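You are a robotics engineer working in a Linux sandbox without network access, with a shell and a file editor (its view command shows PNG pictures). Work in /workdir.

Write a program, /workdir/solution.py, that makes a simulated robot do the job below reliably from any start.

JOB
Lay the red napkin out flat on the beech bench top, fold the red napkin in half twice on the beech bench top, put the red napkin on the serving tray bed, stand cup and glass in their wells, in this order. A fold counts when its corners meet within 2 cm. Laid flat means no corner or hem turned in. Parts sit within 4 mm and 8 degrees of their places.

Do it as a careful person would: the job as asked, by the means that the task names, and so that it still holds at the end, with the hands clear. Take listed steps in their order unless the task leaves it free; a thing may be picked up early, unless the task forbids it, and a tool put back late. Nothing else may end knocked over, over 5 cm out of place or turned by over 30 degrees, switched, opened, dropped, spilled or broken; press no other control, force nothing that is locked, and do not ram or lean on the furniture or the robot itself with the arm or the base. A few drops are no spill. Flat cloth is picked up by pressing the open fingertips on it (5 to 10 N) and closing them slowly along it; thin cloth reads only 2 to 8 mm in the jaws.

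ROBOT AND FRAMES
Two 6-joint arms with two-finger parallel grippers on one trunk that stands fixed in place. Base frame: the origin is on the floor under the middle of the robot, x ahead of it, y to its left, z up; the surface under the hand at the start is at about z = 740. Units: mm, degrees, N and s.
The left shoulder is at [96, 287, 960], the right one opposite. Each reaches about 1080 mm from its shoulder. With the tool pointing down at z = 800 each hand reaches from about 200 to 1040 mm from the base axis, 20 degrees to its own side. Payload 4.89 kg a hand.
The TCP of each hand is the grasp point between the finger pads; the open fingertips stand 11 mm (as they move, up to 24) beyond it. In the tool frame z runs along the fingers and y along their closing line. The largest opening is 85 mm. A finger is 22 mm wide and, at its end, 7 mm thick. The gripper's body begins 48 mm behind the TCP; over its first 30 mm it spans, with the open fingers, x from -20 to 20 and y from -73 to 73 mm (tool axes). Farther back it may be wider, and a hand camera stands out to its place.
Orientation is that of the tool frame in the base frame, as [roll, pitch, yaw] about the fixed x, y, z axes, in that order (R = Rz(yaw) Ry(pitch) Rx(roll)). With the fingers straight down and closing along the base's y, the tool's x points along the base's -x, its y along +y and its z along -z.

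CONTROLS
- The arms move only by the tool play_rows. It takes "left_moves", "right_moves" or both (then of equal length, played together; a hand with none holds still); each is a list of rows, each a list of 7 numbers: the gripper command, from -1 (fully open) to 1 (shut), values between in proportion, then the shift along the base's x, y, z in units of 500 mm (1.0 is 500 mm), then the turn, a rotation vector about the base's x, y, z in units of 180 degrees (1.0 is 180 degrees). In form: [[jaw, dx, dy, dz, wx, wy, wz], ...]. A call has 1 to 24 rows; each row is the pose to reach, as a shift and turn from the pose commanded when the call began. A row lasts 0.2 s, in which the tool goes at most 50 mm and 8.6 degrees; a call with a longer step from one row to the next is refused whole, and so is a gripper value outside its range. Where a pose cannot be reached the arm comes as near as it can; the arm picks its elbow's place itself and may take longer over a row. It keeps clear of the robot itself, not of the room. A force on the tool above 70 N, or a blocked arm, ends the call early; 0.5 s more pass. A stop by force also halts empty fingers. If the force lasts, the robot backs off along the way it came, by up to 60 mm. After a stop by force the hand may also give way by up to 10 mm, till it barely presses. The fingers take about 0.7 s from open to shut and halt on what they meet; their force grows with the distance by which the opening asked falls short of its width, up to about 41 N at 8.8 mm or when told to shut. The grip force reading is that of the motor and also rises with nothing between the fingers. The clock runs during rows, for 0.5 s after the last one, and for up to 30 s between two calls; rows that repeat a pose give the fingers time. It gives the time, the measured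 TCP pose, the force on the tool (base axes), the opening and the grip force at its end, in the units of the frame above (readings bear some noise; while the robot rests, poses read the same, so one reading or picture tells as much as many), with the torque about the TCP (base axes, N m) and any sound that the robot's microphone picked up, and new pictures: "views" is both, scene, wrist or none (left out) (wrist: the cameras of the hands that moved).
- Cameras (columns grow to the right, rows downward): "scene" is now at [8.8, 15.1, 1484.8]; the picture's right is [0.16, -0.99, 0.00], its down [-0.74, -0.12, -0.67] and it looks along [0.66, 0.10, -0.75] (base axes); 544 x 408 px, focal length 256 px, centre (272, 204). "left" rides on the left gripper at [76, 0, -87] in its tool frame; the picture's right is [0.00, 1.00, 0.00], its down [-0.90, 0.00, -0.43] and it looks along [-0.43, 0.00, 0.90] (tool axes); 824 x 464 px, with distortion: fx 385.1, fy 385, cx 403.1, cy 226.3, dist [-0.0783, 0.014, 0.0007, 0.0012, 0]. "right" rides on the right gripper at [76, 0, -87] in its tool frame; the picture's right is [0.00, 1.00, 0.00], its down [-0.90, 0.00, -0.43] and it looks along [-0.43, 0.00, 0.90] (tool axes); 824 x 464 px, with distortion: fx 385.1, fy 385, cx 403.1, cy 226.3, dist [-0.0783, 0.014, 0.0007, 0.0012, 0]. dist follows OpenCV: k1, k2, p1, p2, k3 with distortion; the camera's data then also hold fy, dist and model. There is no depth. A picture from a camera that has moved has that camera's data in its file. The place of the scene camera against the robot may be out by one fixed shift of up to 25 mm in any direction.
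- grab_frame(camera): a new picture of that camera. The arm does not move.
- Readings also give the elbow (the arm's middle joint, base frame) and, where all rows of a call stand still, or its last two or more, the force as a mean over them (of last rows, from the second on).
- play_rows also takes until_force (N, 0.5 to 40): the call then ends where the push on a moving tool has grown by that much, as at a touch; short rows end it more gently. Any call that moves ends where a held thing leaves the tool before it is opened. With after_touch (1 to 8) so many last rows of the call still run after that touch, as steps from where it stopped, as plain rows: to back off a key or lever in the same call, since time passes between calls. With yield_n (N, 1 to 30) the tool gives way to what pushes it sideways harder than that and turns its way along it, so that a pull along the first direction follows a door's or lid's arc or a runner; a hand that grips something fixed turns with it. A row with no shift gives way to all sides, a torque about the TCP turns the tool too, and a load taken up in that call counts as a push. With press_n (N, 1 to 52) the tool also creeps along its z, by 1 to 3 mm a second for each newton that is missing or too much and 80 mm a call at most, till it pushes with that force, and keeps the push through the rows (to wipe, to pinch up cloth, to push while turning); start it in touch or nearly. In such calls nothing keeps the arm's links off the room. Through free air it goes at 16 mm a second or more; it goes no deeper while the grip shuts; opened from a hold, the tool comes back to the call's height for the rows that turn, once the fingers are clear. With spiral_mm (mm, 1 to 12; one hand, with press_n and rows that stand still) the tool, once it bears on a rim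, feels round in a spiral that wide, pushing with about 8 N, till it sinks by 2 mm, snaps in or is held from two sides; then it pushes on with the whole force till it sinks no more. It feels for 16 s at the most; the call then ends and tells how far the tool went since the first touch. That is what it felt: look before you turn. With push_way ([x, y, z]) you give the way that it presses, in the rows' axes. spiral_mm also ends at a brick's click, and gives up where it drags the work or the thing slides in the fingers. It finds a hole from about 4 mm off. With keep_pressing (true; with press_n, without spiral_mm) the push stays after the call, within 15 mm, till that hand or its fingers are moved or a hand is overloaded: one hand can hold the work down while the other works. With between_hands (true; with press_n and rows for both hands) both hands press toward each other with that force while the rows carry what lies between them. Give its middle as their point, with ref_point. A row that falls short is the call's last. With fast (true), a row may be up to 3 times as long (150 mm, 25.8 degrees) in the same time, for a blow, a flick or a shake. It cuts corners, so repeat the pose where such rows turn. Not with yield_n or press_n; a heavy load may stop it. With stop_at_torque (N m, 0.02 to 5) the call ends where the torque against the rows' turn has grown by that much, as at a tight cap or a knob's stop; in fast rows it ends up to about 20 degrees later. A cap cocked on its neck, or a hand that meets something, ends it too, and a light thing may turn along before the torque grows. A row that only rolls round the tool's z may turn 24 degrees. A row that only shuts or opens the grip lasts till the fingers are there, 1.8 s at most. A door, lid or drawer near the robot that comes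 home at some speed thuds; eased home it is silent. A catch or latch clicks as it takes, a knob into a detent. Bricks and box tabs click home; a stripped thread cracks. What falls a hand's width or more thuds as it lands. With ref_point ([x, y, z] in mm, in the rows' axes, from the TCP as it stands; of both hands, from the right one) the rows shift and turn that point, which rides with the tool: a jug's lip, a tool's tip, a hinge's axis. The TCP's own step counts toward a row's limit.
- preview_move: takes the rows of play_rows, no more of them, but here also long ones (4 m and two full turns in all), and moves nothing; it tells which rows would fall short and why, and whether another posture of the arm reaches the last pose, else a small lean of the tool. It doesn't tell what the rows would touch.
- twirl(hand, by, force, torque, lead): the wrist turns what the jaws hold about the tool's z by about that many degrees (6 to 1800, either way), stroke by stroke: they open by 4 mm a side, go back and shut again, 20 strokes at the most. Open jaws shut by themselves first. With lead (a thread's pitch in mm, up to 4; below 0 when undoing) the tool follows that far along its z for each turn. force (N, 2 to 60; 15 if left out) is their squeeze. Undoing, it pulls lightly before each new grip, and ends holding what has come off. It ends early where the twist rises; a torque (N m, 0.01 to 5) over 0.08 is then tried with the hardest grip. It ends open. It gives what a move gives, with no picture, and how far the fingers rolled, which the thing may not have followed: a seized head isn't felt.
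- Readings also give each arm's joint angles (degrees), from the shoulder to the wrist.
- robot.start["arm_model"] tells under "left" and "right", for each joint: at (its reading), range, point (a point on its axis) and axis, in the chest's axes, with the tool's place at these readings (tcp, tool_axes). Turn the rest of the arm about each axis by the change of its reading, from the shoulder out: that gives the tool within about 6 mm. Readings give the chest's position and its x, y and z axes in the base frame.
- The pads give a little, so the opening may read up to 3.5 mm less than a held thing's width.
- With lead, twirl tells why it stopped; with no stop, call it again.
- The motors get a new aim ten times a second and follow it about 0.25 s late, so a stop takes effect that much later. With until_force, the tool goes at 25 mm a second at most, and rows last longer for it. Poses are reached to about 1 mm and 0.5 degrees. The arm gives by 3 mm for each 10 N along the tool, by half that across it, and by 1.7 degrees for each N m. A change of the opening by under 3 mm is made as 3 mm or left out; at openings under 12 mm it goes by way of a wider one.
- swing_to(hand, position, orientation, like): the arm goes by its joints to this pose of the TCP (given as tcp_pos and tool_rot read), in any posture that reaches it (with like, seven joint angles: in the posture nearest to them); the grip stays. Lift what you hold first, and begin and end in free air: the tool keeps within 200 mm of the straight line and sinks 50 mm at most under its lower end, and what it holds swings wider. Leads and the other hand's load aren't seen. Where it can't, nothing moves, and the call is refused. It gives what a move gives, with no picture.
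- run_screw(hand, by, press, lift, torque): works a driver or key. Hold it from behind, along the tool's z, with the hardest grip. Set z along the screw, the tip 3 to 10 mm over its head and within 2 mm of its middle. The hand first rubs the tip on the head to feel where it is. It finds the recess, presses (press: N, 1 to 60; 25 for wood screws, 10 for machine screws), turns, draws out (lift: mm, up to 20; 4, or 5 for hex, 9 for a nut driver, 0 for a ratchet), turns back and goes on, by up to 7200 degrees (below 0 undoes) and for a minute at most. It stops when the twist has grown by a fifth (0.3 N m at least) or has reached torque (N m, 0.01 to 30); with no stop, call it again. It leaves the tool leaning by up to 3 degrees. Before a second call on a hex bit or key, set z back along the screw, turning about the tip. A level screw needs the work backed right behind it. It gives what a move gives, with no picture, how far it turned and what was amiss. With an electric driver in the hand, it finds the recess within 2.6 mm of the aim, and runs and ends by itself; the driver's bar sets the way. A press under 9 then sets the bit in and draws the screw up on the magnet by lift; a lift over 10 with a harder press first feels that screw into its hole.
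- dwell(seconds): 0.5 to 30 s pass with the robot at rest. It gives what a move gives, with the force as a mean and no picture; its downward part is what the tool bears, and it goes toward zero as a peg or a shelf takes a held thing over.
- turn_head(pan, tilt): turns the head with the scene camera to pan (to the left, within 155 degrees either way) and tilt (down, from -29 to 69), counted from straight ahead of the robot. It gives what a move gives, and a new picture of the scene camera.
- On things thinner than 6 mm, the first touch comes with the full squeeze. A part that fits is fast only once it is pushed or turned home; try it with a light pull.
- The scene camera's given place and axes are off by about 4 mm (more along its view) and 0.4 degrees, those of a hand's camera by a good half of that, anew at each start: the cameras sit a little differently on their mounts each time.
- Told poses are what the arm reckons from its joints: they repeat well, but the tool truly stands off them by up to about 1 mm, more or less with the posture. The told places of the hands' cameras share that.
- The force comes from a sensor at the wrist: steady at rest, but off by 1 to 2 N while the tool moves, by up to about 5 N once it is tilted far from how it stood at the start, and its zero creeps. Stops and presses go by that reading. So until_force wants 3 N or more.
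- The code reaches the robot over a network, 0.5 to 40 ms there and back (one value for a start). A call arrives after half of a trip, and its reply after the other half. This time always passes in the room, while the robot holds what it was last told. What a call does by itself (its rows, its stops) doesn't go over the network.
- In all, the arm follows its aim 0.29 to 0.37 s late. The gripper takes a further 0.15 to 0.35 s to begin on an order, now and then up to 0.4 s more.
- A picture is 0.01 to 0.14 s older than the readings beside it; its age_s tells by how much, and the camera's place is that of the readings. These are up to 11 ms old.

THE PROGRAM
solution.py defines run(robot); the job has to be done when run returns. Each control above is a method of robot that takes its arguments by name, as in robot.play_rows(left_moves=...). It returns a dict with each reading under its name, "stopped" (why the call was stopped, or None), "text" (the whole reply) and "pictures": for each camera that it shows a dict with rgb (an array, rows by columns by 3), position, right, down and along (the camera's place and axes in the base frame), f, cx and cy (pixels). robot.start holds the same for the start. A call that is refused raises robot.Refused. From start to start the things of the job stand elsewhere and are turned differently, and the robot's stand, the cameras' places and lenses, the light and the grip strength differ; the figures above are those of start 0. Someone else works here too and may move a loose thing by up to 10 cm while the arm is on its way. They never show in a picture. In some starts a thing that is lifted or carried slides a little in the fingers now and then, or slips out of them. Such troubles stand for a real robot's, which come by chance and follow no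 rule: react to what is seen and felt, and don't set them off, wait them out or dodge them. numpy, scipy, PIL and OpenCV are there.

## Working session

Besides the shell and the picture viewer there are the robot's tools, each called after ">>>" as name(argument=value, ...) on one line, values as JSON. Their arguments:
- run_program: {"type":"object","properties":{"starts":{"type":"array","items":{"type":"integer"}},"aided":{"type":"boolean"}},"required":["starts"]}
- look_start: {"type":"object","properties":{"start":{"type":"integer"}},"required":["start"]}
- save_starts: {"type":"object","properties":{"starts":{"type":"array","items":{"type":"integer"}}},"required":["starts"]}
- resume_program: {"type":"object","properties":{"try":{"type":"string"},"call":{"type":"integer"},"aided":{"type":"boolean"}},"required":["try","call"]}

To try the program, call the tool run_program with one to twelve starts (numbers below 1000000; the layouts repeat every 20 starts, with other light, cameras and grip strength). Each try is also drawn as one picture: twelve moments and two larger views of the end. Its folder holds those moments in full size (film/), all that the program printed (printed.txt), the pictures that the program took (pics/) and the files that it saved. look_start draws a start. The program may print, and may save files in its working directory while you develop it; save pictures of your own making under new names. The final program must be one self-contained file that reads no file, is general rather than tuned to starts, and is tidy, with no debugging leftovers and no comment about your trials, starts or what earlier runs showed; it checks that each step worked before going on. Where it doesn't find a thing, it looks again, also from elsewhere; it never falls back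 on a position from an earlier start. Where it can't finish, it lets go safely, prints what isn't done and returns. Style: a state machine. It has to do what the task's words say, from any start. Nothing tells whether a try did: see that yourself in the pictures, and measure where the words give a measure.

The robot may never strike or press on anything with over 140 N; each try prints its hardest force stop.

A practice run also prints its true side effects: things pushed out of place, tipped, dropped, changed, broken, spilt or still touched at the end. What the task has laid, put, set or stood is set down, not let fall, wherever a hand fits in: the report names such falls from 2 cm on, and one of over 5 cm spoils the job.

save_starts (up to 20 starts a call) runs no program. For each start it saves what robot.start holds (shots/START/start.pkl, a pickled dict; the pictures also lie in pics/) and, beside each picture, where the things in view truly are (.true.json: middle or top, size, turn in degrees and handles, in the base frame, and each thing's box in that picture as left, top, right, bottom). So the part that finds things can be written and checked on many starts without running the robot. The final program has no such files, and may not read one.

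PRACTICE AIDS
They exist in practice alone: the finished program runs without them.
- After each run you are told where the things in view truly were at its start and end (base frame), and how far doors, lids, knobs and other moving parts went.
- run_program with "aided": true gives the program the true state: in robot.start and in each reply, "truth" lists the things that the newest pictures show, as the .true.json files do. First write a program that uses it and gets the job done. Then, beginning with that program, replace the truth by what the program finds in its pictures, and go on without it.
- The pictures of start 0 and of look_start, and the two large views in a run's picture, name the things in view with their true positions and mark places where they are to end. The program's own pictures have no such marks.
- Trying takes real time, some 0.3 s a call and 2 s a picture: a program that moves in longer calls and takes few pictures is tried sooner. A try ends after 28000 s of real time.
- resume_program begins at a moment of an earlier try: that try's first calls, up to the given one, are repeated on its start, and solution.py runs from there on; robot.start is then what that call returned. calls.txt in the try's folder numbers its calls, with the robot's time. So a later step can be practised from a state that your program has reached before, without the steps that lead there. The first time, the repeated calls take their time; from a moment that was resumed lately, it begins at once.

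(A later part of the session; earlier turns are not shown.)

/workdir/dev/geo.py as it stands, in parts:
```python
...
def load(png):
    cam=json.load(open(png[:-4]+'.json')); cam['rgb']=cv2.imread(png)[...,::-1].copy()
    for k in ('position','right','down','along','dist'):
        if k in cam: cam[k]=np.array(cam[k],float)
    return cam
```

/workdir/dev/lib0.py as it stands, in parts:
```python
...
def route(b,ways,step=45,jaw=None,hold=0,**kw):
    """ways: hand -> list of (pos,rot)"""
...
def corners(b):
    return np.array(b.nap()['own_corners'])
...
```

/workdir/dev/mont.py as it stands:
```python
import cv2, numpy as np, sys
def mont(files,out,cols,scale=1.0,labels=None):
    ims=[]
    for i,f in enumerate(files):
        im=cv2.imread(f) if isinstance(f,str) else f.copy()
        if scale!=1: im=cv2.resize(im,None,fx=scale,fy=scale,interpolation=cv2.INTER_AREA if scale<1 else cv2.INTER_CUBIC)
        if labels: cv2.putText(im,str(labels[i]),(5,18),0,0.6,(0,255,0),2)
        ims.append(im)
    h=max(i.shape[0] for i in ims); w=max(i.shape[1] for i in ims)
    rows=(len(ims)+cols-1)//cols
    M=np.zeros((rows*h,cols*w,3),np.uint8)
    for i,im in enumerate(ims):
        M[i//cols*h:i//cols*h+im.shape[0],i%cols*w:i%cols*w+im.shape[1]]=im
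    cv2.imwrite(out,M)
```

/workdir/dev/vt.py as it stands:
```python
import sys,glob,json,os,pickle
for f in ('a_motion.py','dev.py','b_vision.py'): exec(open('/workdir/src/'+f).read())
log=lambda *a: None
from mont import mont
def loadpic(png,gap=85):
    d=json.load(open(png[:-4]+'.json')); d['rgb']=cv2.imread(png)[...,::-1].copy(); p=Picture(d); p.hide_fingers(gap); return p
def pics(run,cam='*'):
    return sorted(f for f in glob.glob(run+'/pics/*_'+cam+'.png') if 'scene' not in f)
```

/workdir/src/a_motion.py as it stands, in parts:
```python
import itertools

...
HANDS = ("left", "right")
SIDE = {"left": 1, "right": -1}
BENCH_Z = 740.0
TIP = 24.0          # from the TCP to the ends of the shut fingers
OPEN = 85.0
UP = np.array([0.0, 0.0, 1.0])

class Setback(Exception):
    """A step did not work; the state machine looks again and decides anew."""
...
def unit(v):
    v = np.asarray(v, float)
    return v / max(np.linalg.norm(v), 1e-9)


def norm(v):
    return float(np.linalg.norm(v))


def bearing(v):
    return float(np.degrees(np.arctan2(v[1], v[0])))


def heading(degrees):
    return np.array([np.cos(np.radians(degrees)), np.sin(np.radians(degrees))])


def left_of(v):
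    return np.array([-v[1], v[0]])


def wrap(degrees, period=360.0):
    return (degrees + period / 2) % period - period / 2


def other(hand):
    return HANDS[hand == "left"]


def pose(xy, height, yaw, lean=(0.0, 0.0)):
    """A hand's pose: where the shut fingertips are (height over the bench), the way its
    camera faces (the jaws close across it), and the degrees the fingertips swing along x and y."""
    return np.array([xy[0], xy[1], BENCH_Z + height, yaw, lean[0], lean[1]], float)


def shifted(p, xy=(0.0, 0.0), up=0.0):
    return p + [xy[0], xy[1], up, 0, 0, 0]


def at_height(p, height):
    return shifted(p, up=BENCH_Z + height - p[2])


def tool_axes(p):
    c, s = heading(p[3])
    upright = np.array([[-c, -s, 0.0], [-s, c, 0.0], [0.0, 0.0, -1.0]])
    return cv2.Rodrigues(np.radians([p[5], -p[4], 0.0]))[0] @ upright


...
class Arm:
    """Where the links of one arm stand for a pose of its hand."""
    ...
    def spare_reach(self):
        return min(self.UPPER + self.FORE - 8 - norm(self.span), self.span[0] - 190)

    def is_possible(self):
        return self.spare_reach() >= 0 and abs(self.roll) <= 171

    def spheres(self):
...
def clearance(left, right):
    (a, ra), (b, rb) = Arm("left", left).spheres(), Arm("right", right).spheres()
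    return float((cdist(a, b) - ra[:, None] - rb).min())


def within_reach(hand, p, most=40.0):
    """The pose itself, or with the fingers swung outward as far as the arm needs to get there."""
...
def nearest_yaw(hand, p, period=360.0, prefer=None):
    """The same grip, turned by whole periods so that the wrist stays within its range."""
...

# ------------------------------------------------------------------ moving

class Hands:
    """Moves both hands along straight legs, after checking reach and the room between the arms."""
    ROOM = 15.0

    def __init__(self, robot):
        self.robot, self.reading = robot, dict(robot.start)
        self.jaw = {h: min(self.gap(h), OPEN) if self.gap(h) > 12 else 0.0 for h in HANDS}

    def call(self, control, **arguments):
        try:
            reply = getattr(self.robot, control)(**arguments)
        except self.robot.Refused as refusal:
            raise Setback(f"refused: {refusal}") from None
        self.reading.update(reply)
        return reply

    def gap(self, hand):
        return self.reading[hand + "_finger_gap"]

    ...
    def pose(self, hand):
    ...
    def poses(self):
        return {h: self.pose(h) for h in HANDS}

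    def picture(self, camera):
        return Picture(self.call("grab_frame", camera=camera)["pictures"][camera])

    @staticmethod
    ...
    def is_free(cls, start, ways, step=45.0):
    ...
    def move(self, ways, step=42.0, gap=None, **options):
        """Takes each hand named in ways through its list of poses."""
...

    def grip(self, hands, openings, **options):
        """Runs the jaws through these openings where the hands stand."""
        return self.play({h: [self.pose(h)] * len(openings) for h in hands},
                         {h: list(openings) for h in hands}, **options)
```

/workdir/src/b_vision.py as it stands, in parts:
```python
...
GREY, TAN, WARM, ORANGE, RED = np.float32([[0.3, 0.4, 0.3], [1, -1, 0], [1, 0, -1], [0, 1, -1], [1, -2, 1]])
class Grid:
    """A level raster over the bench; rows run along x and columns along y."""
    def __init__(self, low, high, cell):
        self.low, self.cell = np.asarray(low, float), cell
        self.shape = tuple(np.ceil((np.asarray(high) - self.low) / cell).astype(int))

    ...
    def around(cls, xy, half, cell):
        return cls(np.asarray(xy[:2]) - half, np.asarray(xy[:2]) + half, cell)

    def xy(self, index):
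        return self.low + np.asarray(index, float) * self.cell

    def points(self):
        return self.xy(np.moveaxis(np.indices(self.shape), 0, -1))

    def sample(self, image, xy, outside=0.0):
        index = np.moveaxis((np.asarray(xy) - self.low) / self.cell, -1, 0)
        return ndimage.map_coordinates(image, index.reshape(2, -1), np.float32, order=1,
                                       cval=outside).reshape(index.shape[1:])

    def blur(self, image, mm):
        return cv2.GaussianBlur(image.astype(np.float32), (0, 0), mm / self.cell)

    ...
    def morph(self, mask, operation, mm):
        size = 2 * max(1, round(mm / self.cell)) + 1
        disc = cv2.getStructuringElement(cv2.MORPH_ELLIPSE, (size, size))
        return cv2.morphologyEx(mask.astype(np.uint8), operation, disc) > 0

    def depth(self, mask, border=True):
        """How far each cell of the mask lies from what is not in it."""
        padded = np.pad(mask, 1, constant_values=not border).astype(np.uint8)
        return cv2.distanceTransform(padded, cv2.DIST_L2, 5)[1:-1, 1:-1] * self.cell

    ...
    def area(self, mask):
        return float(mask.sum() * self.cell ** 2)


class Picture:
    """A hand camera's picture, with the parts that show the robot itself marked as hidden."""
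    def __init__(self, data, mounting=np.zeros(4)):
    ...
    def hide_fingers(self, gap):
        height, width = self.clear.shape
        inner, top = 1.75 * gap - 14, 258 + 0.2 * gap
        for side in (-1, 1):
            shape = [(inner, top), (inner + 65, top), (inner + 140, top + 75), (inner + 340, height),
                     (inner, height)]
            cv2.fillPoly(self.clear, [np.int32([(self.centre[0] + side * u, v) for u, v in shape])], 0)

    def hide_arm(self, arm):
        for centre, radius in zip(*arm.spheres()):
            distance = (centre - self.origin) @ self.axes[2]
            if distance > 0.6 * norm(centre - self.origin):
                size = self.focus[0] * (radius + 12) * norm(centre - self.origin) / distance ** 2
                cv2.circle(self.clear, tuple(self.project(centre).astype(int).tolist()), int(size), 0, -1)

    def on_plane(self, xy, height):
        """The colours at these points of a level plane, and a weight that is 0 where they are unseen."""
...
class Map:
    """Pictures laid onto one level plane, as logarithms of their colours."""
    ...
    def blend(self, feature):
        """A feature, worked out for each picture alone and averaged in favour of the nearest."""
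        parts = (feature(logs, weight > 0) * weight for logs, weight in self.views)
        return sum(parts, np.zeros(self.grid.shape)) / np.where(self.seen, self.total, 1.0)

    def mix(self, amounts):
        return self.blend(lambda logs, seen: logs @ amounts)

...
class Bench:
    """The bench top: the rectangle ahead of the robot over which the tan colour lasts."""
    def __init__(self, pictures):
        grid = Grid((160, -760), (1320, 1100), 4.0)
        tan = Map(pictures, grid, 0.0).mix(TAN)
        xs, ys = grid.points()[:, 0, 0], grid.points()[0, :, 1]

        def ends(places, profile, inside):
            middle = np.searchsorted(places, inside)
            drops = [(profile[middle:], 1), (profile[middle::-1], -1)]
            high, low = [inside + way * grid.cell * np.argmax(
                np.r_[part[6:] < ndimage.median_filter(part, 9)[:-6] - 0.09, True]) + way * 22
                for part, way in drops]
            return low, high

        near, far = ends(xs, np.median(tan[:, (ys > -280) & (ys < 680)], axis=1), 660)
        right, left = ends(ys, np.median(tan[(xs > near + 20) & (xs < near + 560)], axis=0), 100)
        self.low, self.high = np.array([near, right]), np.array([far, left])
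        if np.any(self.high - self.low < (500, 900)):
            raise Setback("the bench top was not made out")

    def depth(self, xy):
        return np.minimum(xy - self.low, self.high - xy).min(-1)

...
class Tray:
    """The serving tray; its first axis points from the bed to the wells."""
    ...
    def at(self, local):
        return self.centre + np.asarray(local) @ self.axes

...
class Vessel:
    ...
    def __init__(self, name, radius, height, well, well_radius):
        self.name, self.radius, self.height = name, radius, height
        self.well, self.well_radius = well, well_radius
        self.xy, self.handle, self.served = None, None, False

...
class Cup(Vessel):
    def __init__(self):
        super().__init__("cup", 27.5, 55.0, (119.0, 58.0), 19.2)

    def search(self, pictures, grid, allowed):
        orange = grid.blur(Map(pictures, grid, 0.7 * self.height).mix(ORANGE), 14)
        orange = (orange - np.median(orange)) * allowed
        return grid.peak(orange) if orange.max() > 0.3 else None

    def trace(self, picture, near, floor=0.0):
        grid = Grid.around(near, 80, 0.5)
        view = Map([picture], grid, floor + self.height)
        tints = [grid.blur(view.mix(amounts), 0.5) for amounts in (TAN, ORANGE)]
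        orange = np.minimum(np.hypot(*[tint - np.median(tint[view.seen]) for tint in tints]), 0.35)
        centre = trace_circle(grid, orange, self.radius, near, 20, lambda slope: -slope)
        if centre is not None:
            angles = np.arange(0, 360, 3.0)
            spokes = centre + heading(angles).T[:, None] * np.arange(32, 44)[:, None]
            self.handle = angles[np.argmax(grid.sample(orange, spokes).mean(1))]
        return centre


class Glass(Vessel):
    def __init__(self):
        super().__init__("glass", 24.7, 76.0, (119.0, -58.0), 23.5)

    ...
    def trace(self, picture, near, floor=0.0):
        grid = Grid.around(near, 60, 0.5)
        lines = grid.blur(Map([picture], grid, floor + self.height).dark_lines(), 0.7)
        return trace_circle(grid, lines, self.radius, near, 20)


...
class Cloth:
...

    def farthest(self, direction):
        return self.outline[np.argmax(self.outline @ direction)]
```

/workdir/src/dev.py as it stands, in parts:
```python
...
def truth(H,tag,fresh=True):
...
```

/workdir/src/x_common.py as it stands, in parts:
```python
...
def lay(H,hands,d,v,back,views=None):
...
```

View /workdir/dev/m.png

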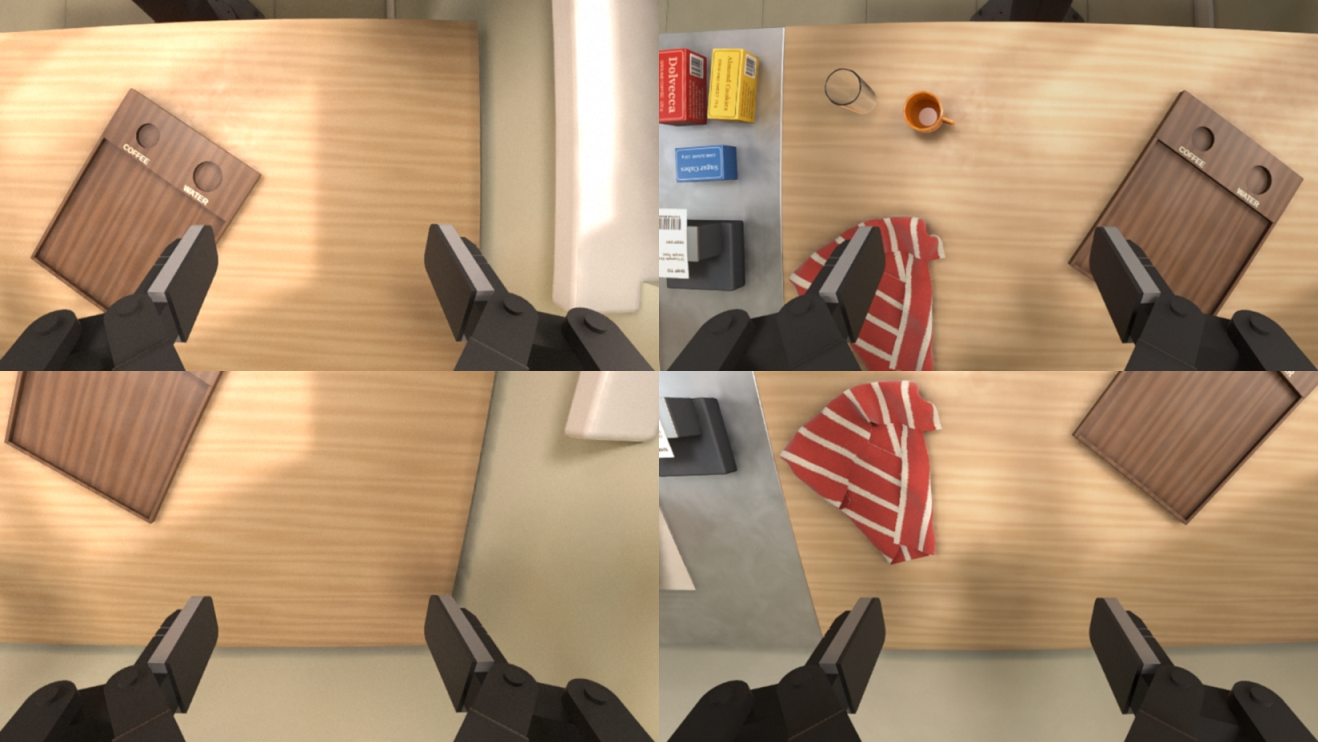

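```bash
cd /workdir/dev; python3 - <<'E'
from vt import *
run='/workdir/runs/021_start1008'; S=[loadpic(f) for f in pics(run)[2:6]]
print(json.load(open(run+'/truth.json'))['beech bench top'])
grid = Grid((200, -760), (330, 1100), 4.0)
for p in S:
    c,w=p.on_plane(grid.points(),0); print(p.origin,(w[:,250]*100).round().astype(int)); print(c[5:26:2,250].astype(int).tolist())
E
```

```text
{'name': 'beech bench top', 'top': [680.0, 100.0, 740.0], 'size': [1190.0, 790.0], 'yaw': 90.0}
[ 530.1  450.6 1219.8] [ 0  0  0  0  0  0  0  0  0  0  0  0  2  3  4  5  7  8  9 11 12 14 14 14
 14 14 15 15 15 15 15 15 15]
[[43, 35, 32], [43, 35, 32], [44, 35, 32], [43, 35, 31], [44, 35, 30], [41, 31, 25], [43, 28, 23], [119, 88, 60], [254, 233, 178], [255, 243, 189], [255, 244, 192]]
[ 529.5 -168.9 1219.9] [0 0 0 0 0 0 0 0 0 1 1 2 3 4 5 5 6 7 8 9 9 9 9 9 9 9 9 9 9 9 9 9 9]
[[90, 80, 60], [90, 80, 60], [90, 79, 60], [89, 78, 58], [89, 78, 58], [89, 78, 58], [89, 77, 57], [92, 78, 57], [229, 198, 153], [232, 206, 164], [231, 199, 155]]
[ 630.3  450.  1220.2] [0 0 0 0 0 0 0 0 0 0 0 0 0 0 0 0 0 0 0 0 0 0 0 0 0 0 0 0 0 0 0 0 0]
[[177, 130, 102], [170, 126, 99], [188, 141, 109], [190, 139, 110], [179, 128, 102], [174, 128, 101], [169, 129, 100], [175, 132, 105], [184, 139, 110], [193, 146, 114], [190, 143, 114]]
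[ 631.5 -169.4 1221.7] [0 0 0 0 0 0 0 0 0 0 0 0 0 0 0 0 0 0 0 0 0 0 0 0 0 0 0 0 0 0 0 0 0]
[[161, 131, 110], [161, 131, 110], [161, 131, 110], [161, 131, 110], [161, 131, 110], [161, 131, 110], [161, 131, 110], [161, 131, 110], [161, 131, 110], [161, 131, 110], [161, 131, 110]]
```

```bash
cd /workdir; python3 - <<'E'
s=open('src/b_vision.py').read()
a=s.index('        tan = Map(pictures, grid, 0.0).mix(TAN)'); b=s.index('        self.low, self.high = np.array([near')
s=s[:a]+'''        view = Map(pictures, grid, 0.0)
        light = view.blend(lambda logs, seen: logs @ GREY - np.percentile(logs[seen] @ GREY, 75))
        tan = view.mix(TAN) * (view.mix(RED) < 0.25) * (light > -1.0)
        xs, ys = grid.points()[:, 0, 0], grid.points()[0, :, 1]

        def ends(places, band, inside):
            profile, middle = np.percentile(band, 70, axis=1), np.searchsorted(places, inside)
            for way in (-1, 1):
                part = profile[middle::way]
                drop = np.argmax(np.r_[part[6:] < part[:-6] - 0.075, True])
                yield places[middle] + way * grid.cell * (drop + 5)

        near, far = ends(xs, tan[:, (ys > -280) & (ys < 680)], 660)
        right, left = ends(ys, tan[(xs > near + 20) & (xs < min(far, near + 700))].T, 100)
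'''+s[b:]
open('src/b_vision.py','w').write(s)
E
cd dev; python3 t3.py | cut -c1-260
```

```text
1000 bench [-5. -5.] [ 5. -3.] tray [ 1. -2.] 0.0 cup [ 3.4 11.9] [-0.2 -0.2] -1 glass [-2.   0.5] [-1.4  0.6] wells [-2.5  0.2] [-1.9  0.5] 1.8
       tray score 0.96 0.76   glass score 0.261 0.064   circle 27.5 [-0.59  0.89 28.06] round 0.69   circle 24.7 [-0.36  0.15 24.32] round 1.0   circle 19.2 [-0.54  0.19 18.94] round 0.99   circle 23.5 [ 0.08  0.46 23.06] round 0.94
1001 bench [-9.  3.] [1. 9.] tray [-3.  7.] 1.0 cup [-12.4  -3.4] [2.1 1.4] 1 glass [3.5 5. ] [2.5 1.9] wells [-2.4  0.8] [-2.   1.8] 1.7
       tray score 0.76 0.65   glass score 0.198 0.03   circle 27.5 [-0.49 -0.23 27.4 ] round 0.78   circle 24.7 [-0.03 -0.09 23.87] round 1.0   circle 19.2 [-0.02 -0.31 19.75] round 1.0   circle 23.5 [ 0.32 -0.11 23.59] round 1.0
1002 bench [-3. -1.] [7. 1.] tray [-1. -3.] 1.0 cup [10.9 13.8] [2.7 2.7] -4 glass [0. 1.] [1.9 2.1] wells [0.4 1. ] [1.4 0.3] 1.7
       tray score 0.84 0.67   glass score 0.225 0.041   circle 27.5 [ 0.8   0.86 28.63] round 0.83   circle 24.7 [-0.14  0.09 24.72] round 1.0   circle 19.2 [-0.4  -0.36 19.26] round 1.0   circle 23.5 [ 0.17 -0.14 23.29] round 1.0
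1003 bench [-149.   -3.] [1. 3.] tray [-7.  1.] 0.0 cup [-20.3   5.8] [-1.1 -0.7] -2 glass [-2.   0.5] [-1.1 -0. ] wells [ 0.6 -0.6] [ 0.3 -0.8] 1.8
       tray score 0.73 0.58   glass score 0.228 0.064   circle 27.5 [ 0.17  0.49 28.21] round 0.78   circle 24.7 [-0.06  0.45 24.56] round 1.0   circle 19.2 [ 0.63  0.44 19.52] round 0.97   circle 23.5 [ 0.33  0.24 23.42] round 1.0
1004 bench [-3. -5.] [7. 5.] tray [3. 3.] 1.0 cup [-2.  12.2] [-1. -1.] 1 glass [-0.5 -1.5] [-0.2 -1.7] wells [2.3 3.8] [4.2 3.1] 1.7
       tray score 0.92 0.76   glass score 0.283 0.051   circle 27.5 [-0.06 -0.2  27.62] round 0.76   circle 24.7 [ 0.3  -0.23 23.83] round 1.0   circle 19.2 [ 0.05  0.42 19.15] round 1.0   circle 23.5 [-0.51 -0.36 22.99] round 1.0
1005 bench [-9. -7.] [1. 7.] tray [-5.  3.] 0.0 cup [-8.  10.4] [ 0.1 -2.5] 2 glass [ 0.5 -0.5] [ 0.3 -2.6] wells [-0.   2.3] [-2.6  2.2] 1.7
       tray score 0.82 0.66   glass score 0.217 0.036   circle 27.5 [ 0.06  0.09 28.02] round 0.75   circle 24.7 [-0.21 -0.12 24.14] round 1.0   circle 19.2 [-1.000e-02  3.200e-01  1.984e+01] round 1.0   circle 23.5 [ 0.37  0.21 24.  ] round 1.0
1006 bench [-9. -3.] [ 1. -1.] tray [-1.  2.] 1.0 cup [-14.1 -12.8] [-1.4 -0.6] 1 glass [-3. -2.] [-1.7 -1.3] wells [ 4.2 -1.1] [ 3.  -3.2] 1.7
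       tray score 0.82 0.72   glass score 0.201 0.037   circle 27.5 [-0.29  0.18 28.02] round 0.89   circle 24.7 [ 0.33 -0.26 24.19] round 1.0   circle 19.2 [ 0.49  0.08 19.38] round 1.0   circle 23.5 [ 0.34 -0.33 23.05] round 1.0
1007 bench [-99.  -1.] [ 3. -3.] tray [-1. -5.] -1.0 cup [-10.5  13.1] [-2.4 -0.1] 0 glass [-3.5  0. ] [-2.8 -0.6] wells [-2.  -0.8] [-2.1 -0.3] 1.9
       tray score 0.86 0.71   glass score 0.281 0.06   circle 27.5 [ 0.1  -0.19 28.43] round 0.86   circle 24.7 [-0.29  0.43 24.49] round 1.0   circle 19.2 [-0.4  -0.1  19.38] round 1.0   circle 23.5 [ 0.23  0.45 23.48] round 1.0
1008 bench [-13.   3.] [-3.  1.] tray [ 0. 10.] 0.0 cup [-13.7  -3. ] [0.3 4. ] -2 glass [0.  6.5] [-0.4  3.3] wells [-0.3 -1.3] [-2.2 -1.9] 1.7
       tray score 0.6 0.53   glass score 0.202 0.043   circle 27.5 [ 0.05  0.08 27.9 ] round 0.81   circle 24.7 [-0.36 -0.23 24.07] round 1.0   circle 19.2 [-0.33 -0.32 19.6 ] round 1.0   circle 23.5 [-0.23  0.12 23.14] round 1.0
1010 bench [-5.  1.] [ 1. -1.] tray [0. 6.] 1.0 cup [ 8.8 -7.6] [-0.8  0.6] 0 glass [-3.5  3. ] [-3.1  0.7] wells [ 0.9 -2.9] [ 0.1 -2.7] 1.5
       tray score 0.82 0.66   glass score 0.177 0.05   circle 27.5 [ 0.37  0.15 28.14] round 0.75   circle 24.7 [ 0.41 -0.3  24.1 ] round 1.0   circle 19.2 [ 0.18 -0.31 18.94] round 0.99   circle 23.5 [-0.03 -0.07 22.86] round 0.92
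1011 bench [-5. -3.] [1. 3.] tray [0. 9.] 0.0 cup [-10.6  -3.4] [ 2.3 -2.3] 0 glass [3.5 0.5] [ 2.2 -2.6] wells [2.4 0.9] [2.2 0.2] 1.7
       tray score 0.73 0.59   glass score 0.204 0.045   circle 27.5 [-0.11  0.15 27.61] round 0.83   circle 24.7 [-0.29 -0.08 23.73] round 1.0   circle 19.2 [ 0.43 -0.15 19.72] round 1.0   circle 23.5 [ 0.25  0.23 23.36] round 1.0
1012 bench [-5. -5.] [5. 1.] tray [3. 5.] -1.0 cup [-10.6 -12.1] [-0.3 -1. ] 3 glass [-1.5 -1. ] [-0.9 -1.4] wells [3.7 2.8] [4.6 0.8] 1.7
       tray score 0.71 0.57   glass score 0.247 0.074   circle 27.5 [ 0.27 -0.84 28.4 ] round 0.79   circle 24.7 [-0.37 -0.41 24.55] round 1.0   circle 19.2 [-0.15 -0.08 19.2 ] round 1.0   circle 23.5 [ 0.24  0.6  22.97] round 1.0
```

```bash
cd /workdir; python3 - <<'E'
s=open('src/b_vision.py').read()
a=s.index('        light = view.blend(lambda logs, seen: logs @ GREY - np.perc'); b=s.index('        self.low, self.high = np.array([near')
s=s[:a]+'''        xs, ys = grid.points()[:, 0, 0], grid.points()[0, :, 1]
        tan = view.mix(TAN) * (view.mix(RED) < 0.25)

        def ends(places, band, inside):
            middle = np.searchsorted(places, inside)
            for way in (-1, 1):
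                part = band[middle::way]
                drop = np.argmax(np.r_[np.median(part[:-5] - part[5:], axis=1) > 0.07, True])
                yield places[middle] + way * grid.cell * (drop + 3.5)

        near, far = ends(xs, (tan + 0.25 * view.mix(GREY))[:, (ys > -280) & (ys < 680)], 740)
        right, left = ends(ys, tan[(xs > near + 20) & (xs < near + 600)].T, 100)
'''+s[b:]
s=s.replace('super().__init__("cup", 27.5,','super().__init__("cup", 28.0,').replace('super().__init__("glass", 24.7,','super().__init__("glass", 24.3,')
s=s.replace("orange = grid.blur(Map(pictures, grid, 0.7 * self.height).mix(ORANGE), 14)","orange = grid.blur(np.minimum(Map(pictures, grid, 0.8 * self.height).mix(ORANGE), 1.0), 16)").replace("orange.max() > 0.3 else","orange.max() > 0.15 else")
open('src/b_vision.py','w').write(s)
E
cd dev; python3 t3.py | grep bench | cut -c1-130
```

```text
1000 bench [ 1. -3.] [-1. -5.] tray [ 3. -4.] 0.0 cup [3.4 9.4] [-0.2 -0.2] -1 glass [-2.  -0.5] [-1.4  0.6] wells [-2.5  0.2] [-1
1001 bench [1. 5.] [-1.  7.] tray [-5.  9.] 1.0 cup [-9.9 -2.9] [2.1 1.4] 1 glass [3.  5.5] [2.5 1.9] wells [-2.4  0.8] [-2.   1.8
1002 bench [-1.  1.] [ 1. -1.] tray [ 1. -5.] 1.0 cup [9.9 9.8] [2.7 2.7] -4 glass [0.5 1.5] [1.9 2.1] wells [0.4 1. ] [1.4 0.3] 1
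1003 bench [-3. -1.] [-1.  1.] tray [-5. -1.] 0.0 cup [-16.8   6.3] [-1.1 -0.8] -2 glass [-1.5 -0.5] [-1.1 -0. ] wells [ 0.6 -0.6]
1004 bench [3. 1.] [1. 3.] tray [1. 1.] 1.0 cup [1.  9.2] [-1. -1.] 1 glass [-0.5  0. ] [-0.2 -1.7] wells [2.3 3.8] [4.2 3.1] 1.7
1005 bench [-3. -1.] [-1.  5.] tray [-3.  1.] 0.0 cup [-5.   7.4] [ 0.1 -2.5] 2 glass [ 0.5 -2. ] [ 0.3 -2.7] wells [-0.   2.3] [-
1006 bench [ 1. -1.] [-1. -3.] tray [1. 4.] 1.0 cup [ -8.6 -12.3] [-1.4 -0.6] 1 glass [-3.5 -1.5] [-1.7 -1.3] wells [ 4.2 -1.1] [ 
1007 bench [-5.  1.] [-3. -5.] tray [ 1. -7.] -1.0 cup [-8.  10.6] [-2.4 -0.1] 0 glass [-4.   0.5] [-2.8 -0.6] wells [-2.  -0.8] [
1008 bench [-3.  5.] [-5. -1.] tray [-2.  8.] 0.0 cup [-9.7 -4. ] [0.3 4. ] -2 glass [-0.5  7. ] [-0.4  3.3] wells [-0.3 -1.3] [-2
1010 bench [1. 3.] [-5. -3.] tray [2. 8.] -1.0 cup [ 4.3 -4.1] [-0.8  0.5] 0 glass [-2.  2.] [-3.1  0.7] wells [ 1.  -2.9] [ 0.1 -
1011 bench [ 1. -1.] [-1.  1.] tray [2. 7.] 0.0 cup [-4.6 -4.4] [ 2.3 -2.3] 0 glass [ 3.5 -0.5] [ 2.2 -2.6] wells [2.4 0.9] [2.2 0
1012 bench [ 5. -3.] [ 3. -1.] tray [5. 7.] -1.0 cup [ -5.1 -11.6] [-0.3 -1. ] 3 glass [-0.5 -2. ] [-0.9 -1.4] wells [3.7 2.8] [4.
```

```bash
cd /workdir; python3 - <<'E'
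s=open('src/a_motion.py').read()
s=s.replace('''def tool_axes(p):''','''def height_of(p):
    return p[2] - BENCH_Z


def middle_of(poses):
    return np.mean([p[:2] for p in poses.values()], axis=0)


def turned(v, degrees):
    c, s = heading(degrees)
    return c * v + s * left_of(v)


def tool_axes(p):''')
s=s.replace('''        return self.spare_reach() >= 0 and abs(self.roll) <= 171
''','''        x, y, z = self.axes[2]
        lowest = min(80 * x - 125 * z - 20 * abs(y) - 32, -80 * z - 52 * abs(y) - 20)
        return self.spare_reach() >= 0 and abs(self.roll) <= 171 and height_of(self.p) + lowest > 16
''')
s=s.replace('''        self.jaw = {h: min(self.gap(h), OPEN) if self.gap(h) > 12 else 0.0 for h in HANDS}
''','''        self.jaw = {h: min(self.gap(h), OPEN) if self.gap(h) > 12 else 0.0 for h in HANDS}
        self.holding = {h: None for h in HANDS}
        self.mounting = {h: np.zeros(4) for h in HANDS}
''')
s=s.replace('''    def picture(self, camera):
        return Picture(self.call("grab_frame", camera=camera)["pictures"][camera])
''','''    def picture(self, hand):
        picture = Picture(self.call("grab_frame", camera=hand)["pictures"][hand], self.mounting[hand])
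        picture.hide_fingers(self.gap(hand))
        picture.hide_arm(Arm(other(hand), self.pose(other(hand))))
        return picture
''')
s=s.replace('''    ROOM = 15.0
''','''    ROOM, TRAVEL_HEIGHT = 15.0, 120.0
    REST = {h: pose((430, 480 * SIDE[h]), 320, 0) for h in HANDS}
''')
s=s.replace('''    def grip(self, hands''','''    def route(self, goals, start=None):
        """The moves that take empty hands to their goals, high over the bench; None if there are none."""
        start = start or self.poses()
        idle = {h: self.REST[h] for h in HANDS if h not in goals and not self.holding[h]}
        rests = {h: self.REST[h] for h in goals}
        singly = [{h: goal} for h, goal in goals.items()]
        orders = [[goals], [{**goals, **idle}], [idle, goals], singly, singly[::-1],
                  [{**rests, **idle}, goals], [rests, *singly], [rests, *singly[::-1]]]
        for order in orders:
            now, moves = dict(start), []
            for stage in filter(None, order):
                moves.append({h: [within_reach(h, at_height(p, max(height_of(p), self.TRAVEL_HEIGHT)))
                                  for p in (now[h], goal)] + [goal] for h, goal in stage.items()})
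                if not self.is_free(now, moves[-1]):
                    break
                now.update(stage)
            else:
                return moves
        return None

    def travel(self, goals, gap=OPEN):
        moves = self.route(goals)
        if moves is None:
            log('NO ROUTE', self.poses(), goals)  #dev
            raise Setback("no free way for the hands")
        for ways in moves:
            self.move(ways, step=48.0, gap=gap)

    def grip(self, hands''')
s=s.replace('''# ------------------------------------------------------------------ moving
''','''def looking_down(xy, height, yaw, back=12.0):
    """The pose that holds the hand's camera at this height over xy, which it sees clear of the fingers."""
    p = pose(xy, height, yaw, -back * heading(yaw))
    p[:3] -= tool_axes(p) @ [76.0, 0.0, -87.0 - TIP]
    return p


# ------------------------------------------------------------------ moving
''')
open('src/a_motion.py','w').write(s)

s=open('src/b_vision.py').read()
s=s.replace("self.xy, self.handle, self.served = None, None, False","self.xy, self.handle, self.floor, self.served = None, None, 0.0, False")
s=s.replace("def trace(self, picture, near, floor=0.0):","def trace(self, picture, near):").replace("floor + self.height","self.floor + self.height")
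s=s.replace("self.radius, near, 20","self.radius, near, 27").replace("grid = Grid.around(near, 60, 0.5)","grid = Grid.around(near, 65, 0.5)")
a=s.index('    def farthest(')
s=s[:a]+'''    def unseen_edge(self):
        """The points of the outline beyond which the napkin may go on out of view."""
        blind = self.grid.morph(self.on_bench & ~self.seen, cv2.MORPH_DILATE, 5)
        return self.outline[self.grid.sample(np.float32(blind), self.outline, outside=1.0) > 0.5]

    def share_near(self, xy, radius):
        return self.grid.sample(self.grid.blur(self.mask, radius / 2), xy)

    def outward(self, xy, radius=40.0):
        """The direction in which the cloth ends at this point of its outline."""
        points = self.grid.points()[self.mask]
        return unit(xy - points[np.linalg.norm(points - xy, axis=1) < radius].mean(0))

    def tips(self):
        """The outline's points, sharpest first."""
        tips = []
        for point in self.outline[np.argsort(self.share_near(self.outline, 30))]:
            if all(norm(point - tip) > 50 for tip in tips):
                tips.append(point)
        return tips

    def beside(self, tip, distance):
        """The two points of the outline that lie this far to either side of a tip."""
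        ring = np.roll(self.outline, -np.argmin(np.linalg.norm(self.outline - tip, axis=1)), axis=0)
        far = np.flatnonzero(np.linalg.norm(ring - tip, axis=1) > distance)
        return [ring[far[0]], ring[far[-1]]] if len(far) else []

    def differs_from(self, earlier):
        """The area that is napkin in only one of the two, not counting a seam along the outline."""
        grid = earlier.grid
        mask, seen = [self.grid.sample(np.float32(m), grid.points()) > 0.5 for m in (self.mask, self.seen)]
        return grid.area(grid.morph((mask != earlier.mask) & seen & earlier.seen, cv2.MORPH_OPEN, 3))


class Quad:
    """An outline taken as four sides; side k runs anticlockwise from corner k to the next."""

    def __init__(self, cloth):
        outline = cloth.outline
        if cv2.contourArea(np.float32(outline), oriented=True) < 0:
            outline = outline[::-1]
        yaw = cv2.minAreaRect(np.float32(outline))[2]
        ends = [np.argmax(outline @ heading(yaw + 45 + 90 * k)) for k in range(4)]
        self.tips = outline[ends]
        self.edges = [outline[(a + np.arange((b - a) % len(outline) + 1)) % len(outline)]
                      for a, b in zip(ends, np.roll(ends, -1))]
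        self.corners = np.array([self.meeting(k) for k in range(4)])
        self.bluntness = cdist(self.corners, outline).min(1)
        self.sides = np.linalg.norm(np.roll(self.corners, -1, 0) - self.corners, axis=1)
        self.diagonals = np.linalg.norm(self.corners[:2] - self.corners[2:], axis=1)
        self.dents = np.array([((edge - self.corners[k]) @ left_of(self.along(k))).max()
                               for k, edge in enumerate(self.edges)])
        self.area, self.centre = cloth.area, self.corners.mean(0)

    def meeting(self, k):
        """Where the sides would meet if they ran on straight to this corner."""
        normals, offsets = [], []
        for edge in (self.edges[k - 1], self.edges[k]):
            distance = np.linalg.norm(edge - self.tips[k], axis=1)
            points = edge[(distance > 12) & (distance < 70)]
            if len(points) < 10:
                return self.tips[k]
            line = cv2.fitLine(np.float32(points), cv2.DIST_FAIR, 0, 0.01, 0.01).ravel()
            normals.append(left_of(line[:2]))
            offsets.append(normals[-1] @ line[2:])
        return np.linalg.solve(normals, offsets) if abs(np.linalg.det(normals)) > 0.4 else self.tips[k]

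    def corner(self, k):
        return self.corners[k % 4]

    def along(self, k):
        return unit(self.corner(k + 1) - self.corner(k))

    def on_side(self, k, share=0.5):
        """The outline's point across from this share of the way along a side."""
        aim = self.corner(k) + share * (self.corner(k + 1) - self.corner(k))
        edge, inward = self.edges[k % 4] - aim, left_of(self.along(k))
        near = np.argsort(np.abs(edge @ self.along(k)))[:15]
        return aim + inward * np.median(edge[near] @ inward)
'''
open('src/b_vision.py','w').write(s)
E
cat > src/c_plan.py <<'E'


# ------------------------------------------------------------------ planning

class Layout:
    """What stands where on the bench."""

    def __init__(self, bench, tray, vessels):
        self.bench, self.tray, self.vessels = bench, tray, vessels

    def room(self, xy, bare=True):
        """How far the points keep from the bench's edges, the vessels and, if bare, the tray."""
        rooms = [self.bench.depth(xy)]
        rooms += [np.linalg.norm(xy - v.xy, axis=-1) - 110 for v in self.vessels]
        return np.min(rooms + [self.tray.distance(xy)] * bare, axis=0)

    def level(self, xy):
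        return Tray.HEIGHT if self.tray.distance(np.asarray(xy[:2])) < 25 else 0.0

    def workplace(self):
        """The middle of the free square, big enough for the open napkin, that suits both hands best."""
        centres = self.bench.grid(10.0).points()
        square = Grid.around((0, 0), 210, 35).points().reshape(-1, 2) + 17.5
        cover = centres[:, :, None] + square * (NAPKIN / 385)
        room = np.minimum(self.bench.depth(cover), self.tray.distance(cover) - 20).min(-1)
        cost = np.linalg.norm(centres - (600, 0), axis=-1) + 20 * np.maximum(25 - room, 0)
        return centres[np.unravel_index(np.argmin(cost), cost.shape)]


class Lay:
    """A way to lay hanging cloth down: the hands sink while they draw it forward.

    path holds (distance forward, height, backward tilt of the fingers), from the hanging pose on;
    the trailing edge comes to lie at the distance tail. A neat lay needs bare bench throughout
    and keeps the grips as they are; a rough one needs it only under the trailing edge."""

    def __init__(self, path, tail, width, neat, lift=((0, 100),)):
        self.path, self.tail, self.width, self.neat, self.lift = path, tail, width, neat, lift
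        self.half = (path[-1][0] - tail) / 2

    def room(self, layout, centre, forward, span):
        lengthwise, crosswise = np.mgrid[-1:1:9j, -1:1:9j].reshape(2, -1, 1)
        half_width = np.where(lengthwise > 0.5, max(self.width, span), self.width) / 2
        points = centre + lengthwise * (self.half + 12) * forward + crosswise * half_width * left_of(forward)
        bare = points if self.neat else points[lengthwise[:, 0] < -0.4]
        return min(layout.room(points, bare=False).min(), layout.room(bare).min())

    def laying(self, grips, centre, forward, turn):
        """For each hand the poses from the hanging one to the last."""
        ways = {}
        for h, p in grips.items():
            origin = centre - (self.half + self.tail) * forward + turned(p[:2] - middle_of(grips), turn)
            ways[h] = [within_reach(h, pose(origin + s * forward, z, p[3] + turn, -tilt * forward))
                       for s, z, tilt in self.path]
            if not self.neat:
                for q in ways[h]:
                    q[3] = np.clip(q[3], *Arm(h, q).azimuth + np.array([-150, 150]))
        return ways

    def lifting(self, grips, hanging, forward, turn):
        """The poses that raise the cloth and carry it, with the hands' distance kept, to where it hangs."""
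        count = 1 + int(abs(turn) / 15) * (len(grips) - 1)
        ways = {}
        for h, p in grips.items():
            ways[h] = [within_reach(h, at_height(shifted(p, s * turned(forward, -turn)), z)) for s, z in self.lift]
            first, last = ways[h][-1], hanging[h]
            arm_first, arm_last = p[:2] - middle_of(grips), last[:2] - middle_of(hanging)
            for t in np.arange(1, count + 1) / count:
                bow = turned((1 - t) * arm_first + t * turned(arm_last, -turn), t * turn)
                bow -= (1 - t) * arm_first + t * arm_last
                ways[h].append(within_reach(h, shifted(first + t * (last - first), bow)))
        return ways

    def plan(self, layout, grips, start, forwards, preferred, check=None):
        """The best free place and direction, or None. forwards are the directions in which the cloth
        may be laid as it is held now, and preferred those that are liked for it in the end."""
        options, workplace = [], layout.workplace()
        span = np.ptp([p[:2] for p in grips.values()], axis=0)
        for angle in np.arange(-180, 180, 15.0):
            forward = heading(angle)
            turn = min((wrap(angle - now) for now in forwards), key=abs) if forwards else 0.0
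            for offset in Grid.around((15, 15), 135, 30).points().reshape(-1, 2):
                room = self.room(layout, workplace + offset, forward, norm(span))
                if room > 5:
                    cost = (min(abs(wrap(angle - liked)) for liked in preferred) / 30 + norm(offset) / 100
                            + abs(turn) / 120 + max(25 - room, 0) / 25)
                    options.append([cost, workplace + offset, forward, turn])
        options = sorted(options, key=lambda option: option[0])[:250]
        for option in options:
            option.append(self.laying(grips, *option[1:]))
            swings = [norm(p[4:] + tilt * option[2]) for way in option[4].values()
                      for p, (_, _, tilt) in zip(way, self.path)]
            option[0] += max(swings) / (8 if self.neat else 20)
        for _, centre, forward, turn, laying in sorted(options, key=lambda option: option[0]):
            ends = {h: way[-1] for h, way in laying.items()}
            if not all(Arm(h, way[k]).is_possible() for h, way in laying.items() for k in (0, -1)):
                continue
            lifting = self.lifting(grips, {h: way[0] for h, way in laying.items()}, forward, turn)
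            if (Hands.is_free(start, {h: lifting[h] + laying[h] for h in grips}, step=70.0)
                    and (check is None or check(centre, forward, ends))):
                return LayPlan(lifting, laying, centre, forward)
        return None


LayPlan = collections.namedtuple("LayPlan", "lifting laying centre forward")

FROM_ONE_POINT = Lay(((0, 505, 0), (450, 70, 0), (490, 30, 0)), tail=25, width=120, neat=False)
FROM_A_SLANT = Lay(((0, 365, 0), (330, 45, 0), (365, 25, 0)), tail=60, width=150, neat=False)
FROM_TWO_CORNERS = Lay(((0, 375, 0), (25, 335, 0), (335, 30, 0), (375, 10, 0)), tail=35, width=350, neat=False)
FROM_A_HEM = Lay(((0, 365, 0), (25, 328, 0), (333, 30, 0), (368, 6, 0)), tail=35, width=355, neat=True)
FIRST_FOLD = Lay(((0, 215, 0), (30, 190, 0), (100, 140, 10), (205, 28, 20), (230, 10, 20)),
                 tail=55, width=355, neat=True, lift=((0, 100), (0, 215)))
SECOND_FOLD = Lay(((0, 205, 15), (30, 190, 15), (130, 135, 15), (240, 28, 25), (265, 10, 25)),
                  tail=80, width=190, neat=True, lift=((0, 100), (50, 205)))


def grip_at(hand, xy, yaw, prefer=None):
    """A pose with both fingertips on the bench, leaning along the jaws if the reach needs it; or None."""
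    for swing in (0, 8, -8, 16, -16, 24, -24):
        p = nearest_yaw(hand, pose(xy, 0, yaw, swing * heading(yaw)), prefer=prefer)
        if all(Arm(hand, at_height(p, z)).is_possible() for z in (0, HOVER)) and Arm(hand, p).spare_reach() > 5:
            return p
    return None


def pairs_of_grips(a, b):
    """The ways in which the hands can stand at these two points, their jaws closing across the line between."""
    options = []
    for left, right in ((a, b), (b, a)):
        inward = bearing(right - left)
        for turns in itertools.product((0, 180), repeat=2):
            grips = {"left": grip_at("left", left, inward + turns[0]),
                     "right": grip_at("right", right, inward + 180 + turns[1])}
            if all(p is not None for p in grips.values()) and clearance(*grips.values()) > Hands.ROOM + 3:
                cost = (sum(norm(p[4:]) for p in grips.values()) / 8 + sum(turns) / 400
                        + (right[1] - left[1]) / 300 + max(60 - clearance(*grips.values()), 0) / 60)
                options.append((cost, grips))
    return [grips for _, grips in sorted(options, key=lambda option: option[0])]


def way_between(a, b, allowed):
    """The shortest way from a to b, straight or with one bend, all of whose points are allowed; or None."""
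    bends = np.vstack([(a + b) / 2, Grid((280, -500), (1000, 900), 25).points().reshape(-1, 2)])
    shares = np.linspace(0, 1, 30)[:, None, None]
    legs = np.concatenate([a + shares * (bends - a), bends + shares * (b - bends)])
    lengths = np.linalg.norm(bends - a, axis=1) + np.linalg.norm(bends - b, axis=1)
    lengths[~allowed(legs).all(0)] = np.inf
    return legs[:, np.argmin(lengths)] if np.isfinite(lengths.min()) else None


def tow_ways(layout, grip, centre):
    """Ways for the fingers that draw the folded napkin by one corner onto the tray's bed, best first.
    The napkin follows like a trailer, so each is a curve that ends along one of the bed's diagonals."""
    reach, facing = norm(grip - centre), unit(grip - centre)
    t = np.linspace(0, 1, 40)[:, None]
    weights = np.hstack([(1 - t) ** 3, 3 * t * (1 - t) ** 2, 3 * t * t * (1 - t), t ** 3])
    options = []
    for angle, first, last in itertools.product((45, 135, 225, 315), (80, 160, 300), (150, 250, 400, 550)):
        arriving, behind = heading(layout.tray.yaw + angle), 0.25 * reach
        a, b = centre - behind * facing, layout.tray.at(Tray.BED) - (behind + 40) * arriving
        track = np.vstack([weights @ [a, a + first * facing, b - last * arriving, b],
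                           b + np.outer([20, 40], arriving)])
        steps = np.gradient(track, axis=0)
        lengths = np.linalg.norm(steps, axis=1)
        angles = np.unwrap(np.arctan2(steps[:, 1], steps[:, 0]))
        angles[0] += np.radians(wrap(bearing(facing) - np.degrees(angles[0])))
        ahead = np.c_[np.cos(angles), np.sin(angles)]
        fingers = track + (behind + reach) * ahead
        sharpest = np.max(np.abs(np.gradient(angles)) / lengths)
        room = min(layout.room(track + behind * ahead, bare=False).min() - 70,
                   layout.room(fingers, bare=False).min())
        if room > 0 and sharpest < 1 / 25:
            options.append((lengths.sum() + 30000 * sharpest, fingers, np.degrees(angles - angles[0])))
    return [option[1:] for option in sorted(options, key=lambda option: option[0])]
E
sed -i 's/^import itertools/import collections\nimport itertools/; s/^UP = np.array/NAPKIN = 350.0      # the length of its hems\nHOVER = 60.0        # from where the fingers come down on cloth\nUP = np.array/' src/a_motion.py
cat > dev/t4.py <<'E'
from vt import *
import vt,time
exec(open('/workdir/src/c_plan.py').read())
def layout_of(s):
    th={}
    for g in glob.glob(f'/workdir/shots/{s}/pics/*.true.json'):
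        t=json.load(open(g)); t=t['things'] if isinstance(t,dict) else t
        for x in t: th[x['name']]=x
    b=Bench.__new__(Bench); bt=np.array(th['beech bench top']['top'][:2]); b.low=bt-[395,595]; b.high=bt+[395,595]
    return Layout(b,Tray(th['serving tray']['centre'][:2],th['serving tray']['yaw']+90),[]),th
def desc(pl):
    if pl is None: return 'NONE'
    return f"c{pl.centre.astype(int).tolist()} d{bearing(pl.forward):.0f} lean{max(norm(p[4:]) for w in pl.laying.values() for p in w):.0f}"
def fw(g): a=bearing(g['left'][:2]-g['right'][:2]); return [a+90,a-90]
if __name__=='__main__':
  for s in range(20):
    t0=time.time(); L,th=layout_of(s); W=L.workplace(); out=[s,W.astype(int)]
    def best(a,b,lay,pref,forwards=None,check=None):
        for g in pairs_of_grips(a,b):
            pl=lay.plan(L,g,g,forwards or fw(g),pref,check)
            if pl: return pl,g
        return None,None
    pl,g=best(W+[-163,159],W+[-163,-159],FROM_A_HEM,[180,0],[180]); out+=['| hem near',desc(pl)]
    pl,g=best(W+[163,159],W+[163,-159],FROM_A_HEM,[180,0],[0]); out+=['far',desc(pl)]
    def f2pts(c,d): return c+d*70,c-d*47
    chk=lambda c,d,e: len(pairs_of_grips(*f2pts(c,d)))>0
    pl,g=best(W+[161,0],W-[161,0],FIRST_FOLD,[90],None,chk); out+=['| f1',desc(pl)]
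    if pl:
        c,d=pl.centre,pl.forward
        p2,g=best(*f2pts(c,d),SECOND_FOLD,[0,180]); out+=['| f2',desc(p2), round(clearance(*g.values())) if g else None]
    print(*out,round(time.time()-t0,1),flush=True)
E
cd dev; python3 t4.py
```

```text
0 [685 -25] | hem near c[685, 5] d-180 lean12 far c[685, -25] d0 lean0 | f1 c[685, -25] d90 lean24 | f2 c[685, -25] d-180 lean25 29 2.4
1 [ 595 -125] | hem near c[565, -95] d-180 lean0 far c[595, -125] d0 lean0 | f1 c[505, -35] d90 lean20 | f2 c[595, -125] d-180 lean25 29 2.2
2 [635  -5] | hem near c[635, -5] d-180 lean4 far c[635, -5] d0 lean0 | f1 c[635, -5] d90 lean20 | f2 c[635, -5] d-180 lean25 29 2.5
3 [ 595 -105] | hem near c[595, -105] d-180 lean4 far c[595, -105] d0 lean0 | f1 c[595, -15] d90 lean20 | f2 c[595, -105] d-180 lean25 29 2.2
4 [635  -5] | hem near c[635, -5] d-180 lean4 far c[635, -5] d0 lean0 | f1 c[635, -5] d90 lean20 | f2 c[635, -5] d-180 lean25 29 2.5
5 [585 -25] | hem near c[585, -25] d-180 lean0 far c[585, -25] d0 lean0 | f1 c[585, -25] d90 lean20 | f2 c[585, -25] d-180 lean25 29 2.4
6 [595  -5] | hem near c[595, -5] d-180 lean0 far c[595, -5] d0 lean0 | f1 c[595, -5] d90 lean20 | f2 c[595, -5] d-180 lean25 29 2.3
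7 [595  -5] | hem near c[595, -5] d-180 lean0 far c[595, -5] d0 lean0 | f1 c[535, -5] d90 lean20 | f2 c[595, -5] d-180 lean25 29 2.1
8 [ 595 -265] | hem near c[535, -265] d-165 lean0 far c[595, -265] d0 lean0 | f1 c[595, -205] d90 lean20 | f2 c[565, -265] d-180 lean25 29 2.5
9 [595  -5] | hem near c[595, -5] d-180 lean0 far c[595, -5] d0 lean0 | f1 c[535, -5] d90 lean20 | f2 c[595, -5] d-180 lean25 29 2.1
10 [ 685 -175] | hem near c[685, -175] d-180 lean24 far c[685, -175] d0 lean0 | f1 c[685, -145] d90 lean20 | f2 c[655, -145] d-180 lean25 29 2.3
11 [ 595 -135] | hem near c[535, -135] d-180 lean0 far c[595, -135] d0 lean0 | f1 c[505, -45] d90 lean20 | f2 c[595, -135] d-180 lean25 29 2.4
12 [ 595 -145] | hem near c[595, -145] d-180 lean8 far c[595, -145] d0 lean0 | f1 c[595, -55] d90 lean20 | f2 c[595, -145] d-180 lean25 29 2.5
13 [595 -55] | hem near c[565, -55] d-180 lean0 far c[595, -55] d0 lean0 | f1 c[565, 5] d90 lean20 | f2 c[595, -55] d-180 lean25 29 2.3
14 [ 595 -145] | hem near c[565, -115] d-180 lean0 far c[595, -145] d0 lean0 | f1 c[535, -55] d90 lean20 | f2 c[595, -145] d-180 lean25 29 2.3
15 [605 -85] | hem near c[575, -85] d-180 lean0 far c[605, -85] d0 lean0 | f1 c[545, 5] d90 lean20 | f2 c[605, -85] d-180 lean25 29 2.2
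16 [635 -35] | hem near c[635, -35] d-180 lean8 far c[635, -35] d0 lean0 | f1 c[635, -5] d90 lean20 | f2 c[635, -35] d-180 lean25 29 2.4
17 [ 635 -105] | hem near c[635, -75] d-180 lean8 far c[635, -105] d0 lean0 | f1 c[635, -15] d90 lean20 | f2 c[635, -105] d-180 lean25 29 2.1
18 [ 595 -155] | hem near c[535, -155] d-180 lean0 far c[595, -155] d0 lean0 | f1 c[535, -65] d90 lean20 | f2 c[595, -155] d-180 lean25 29 2.4
19 [635  -5] | hem near c[635, -5] d-180 lean4 far c[635, -5] d0 lean0 | f1 c[635, -5] d90 lean20 | f2 c[635, -5] d-180 lean25 29 2.4
```

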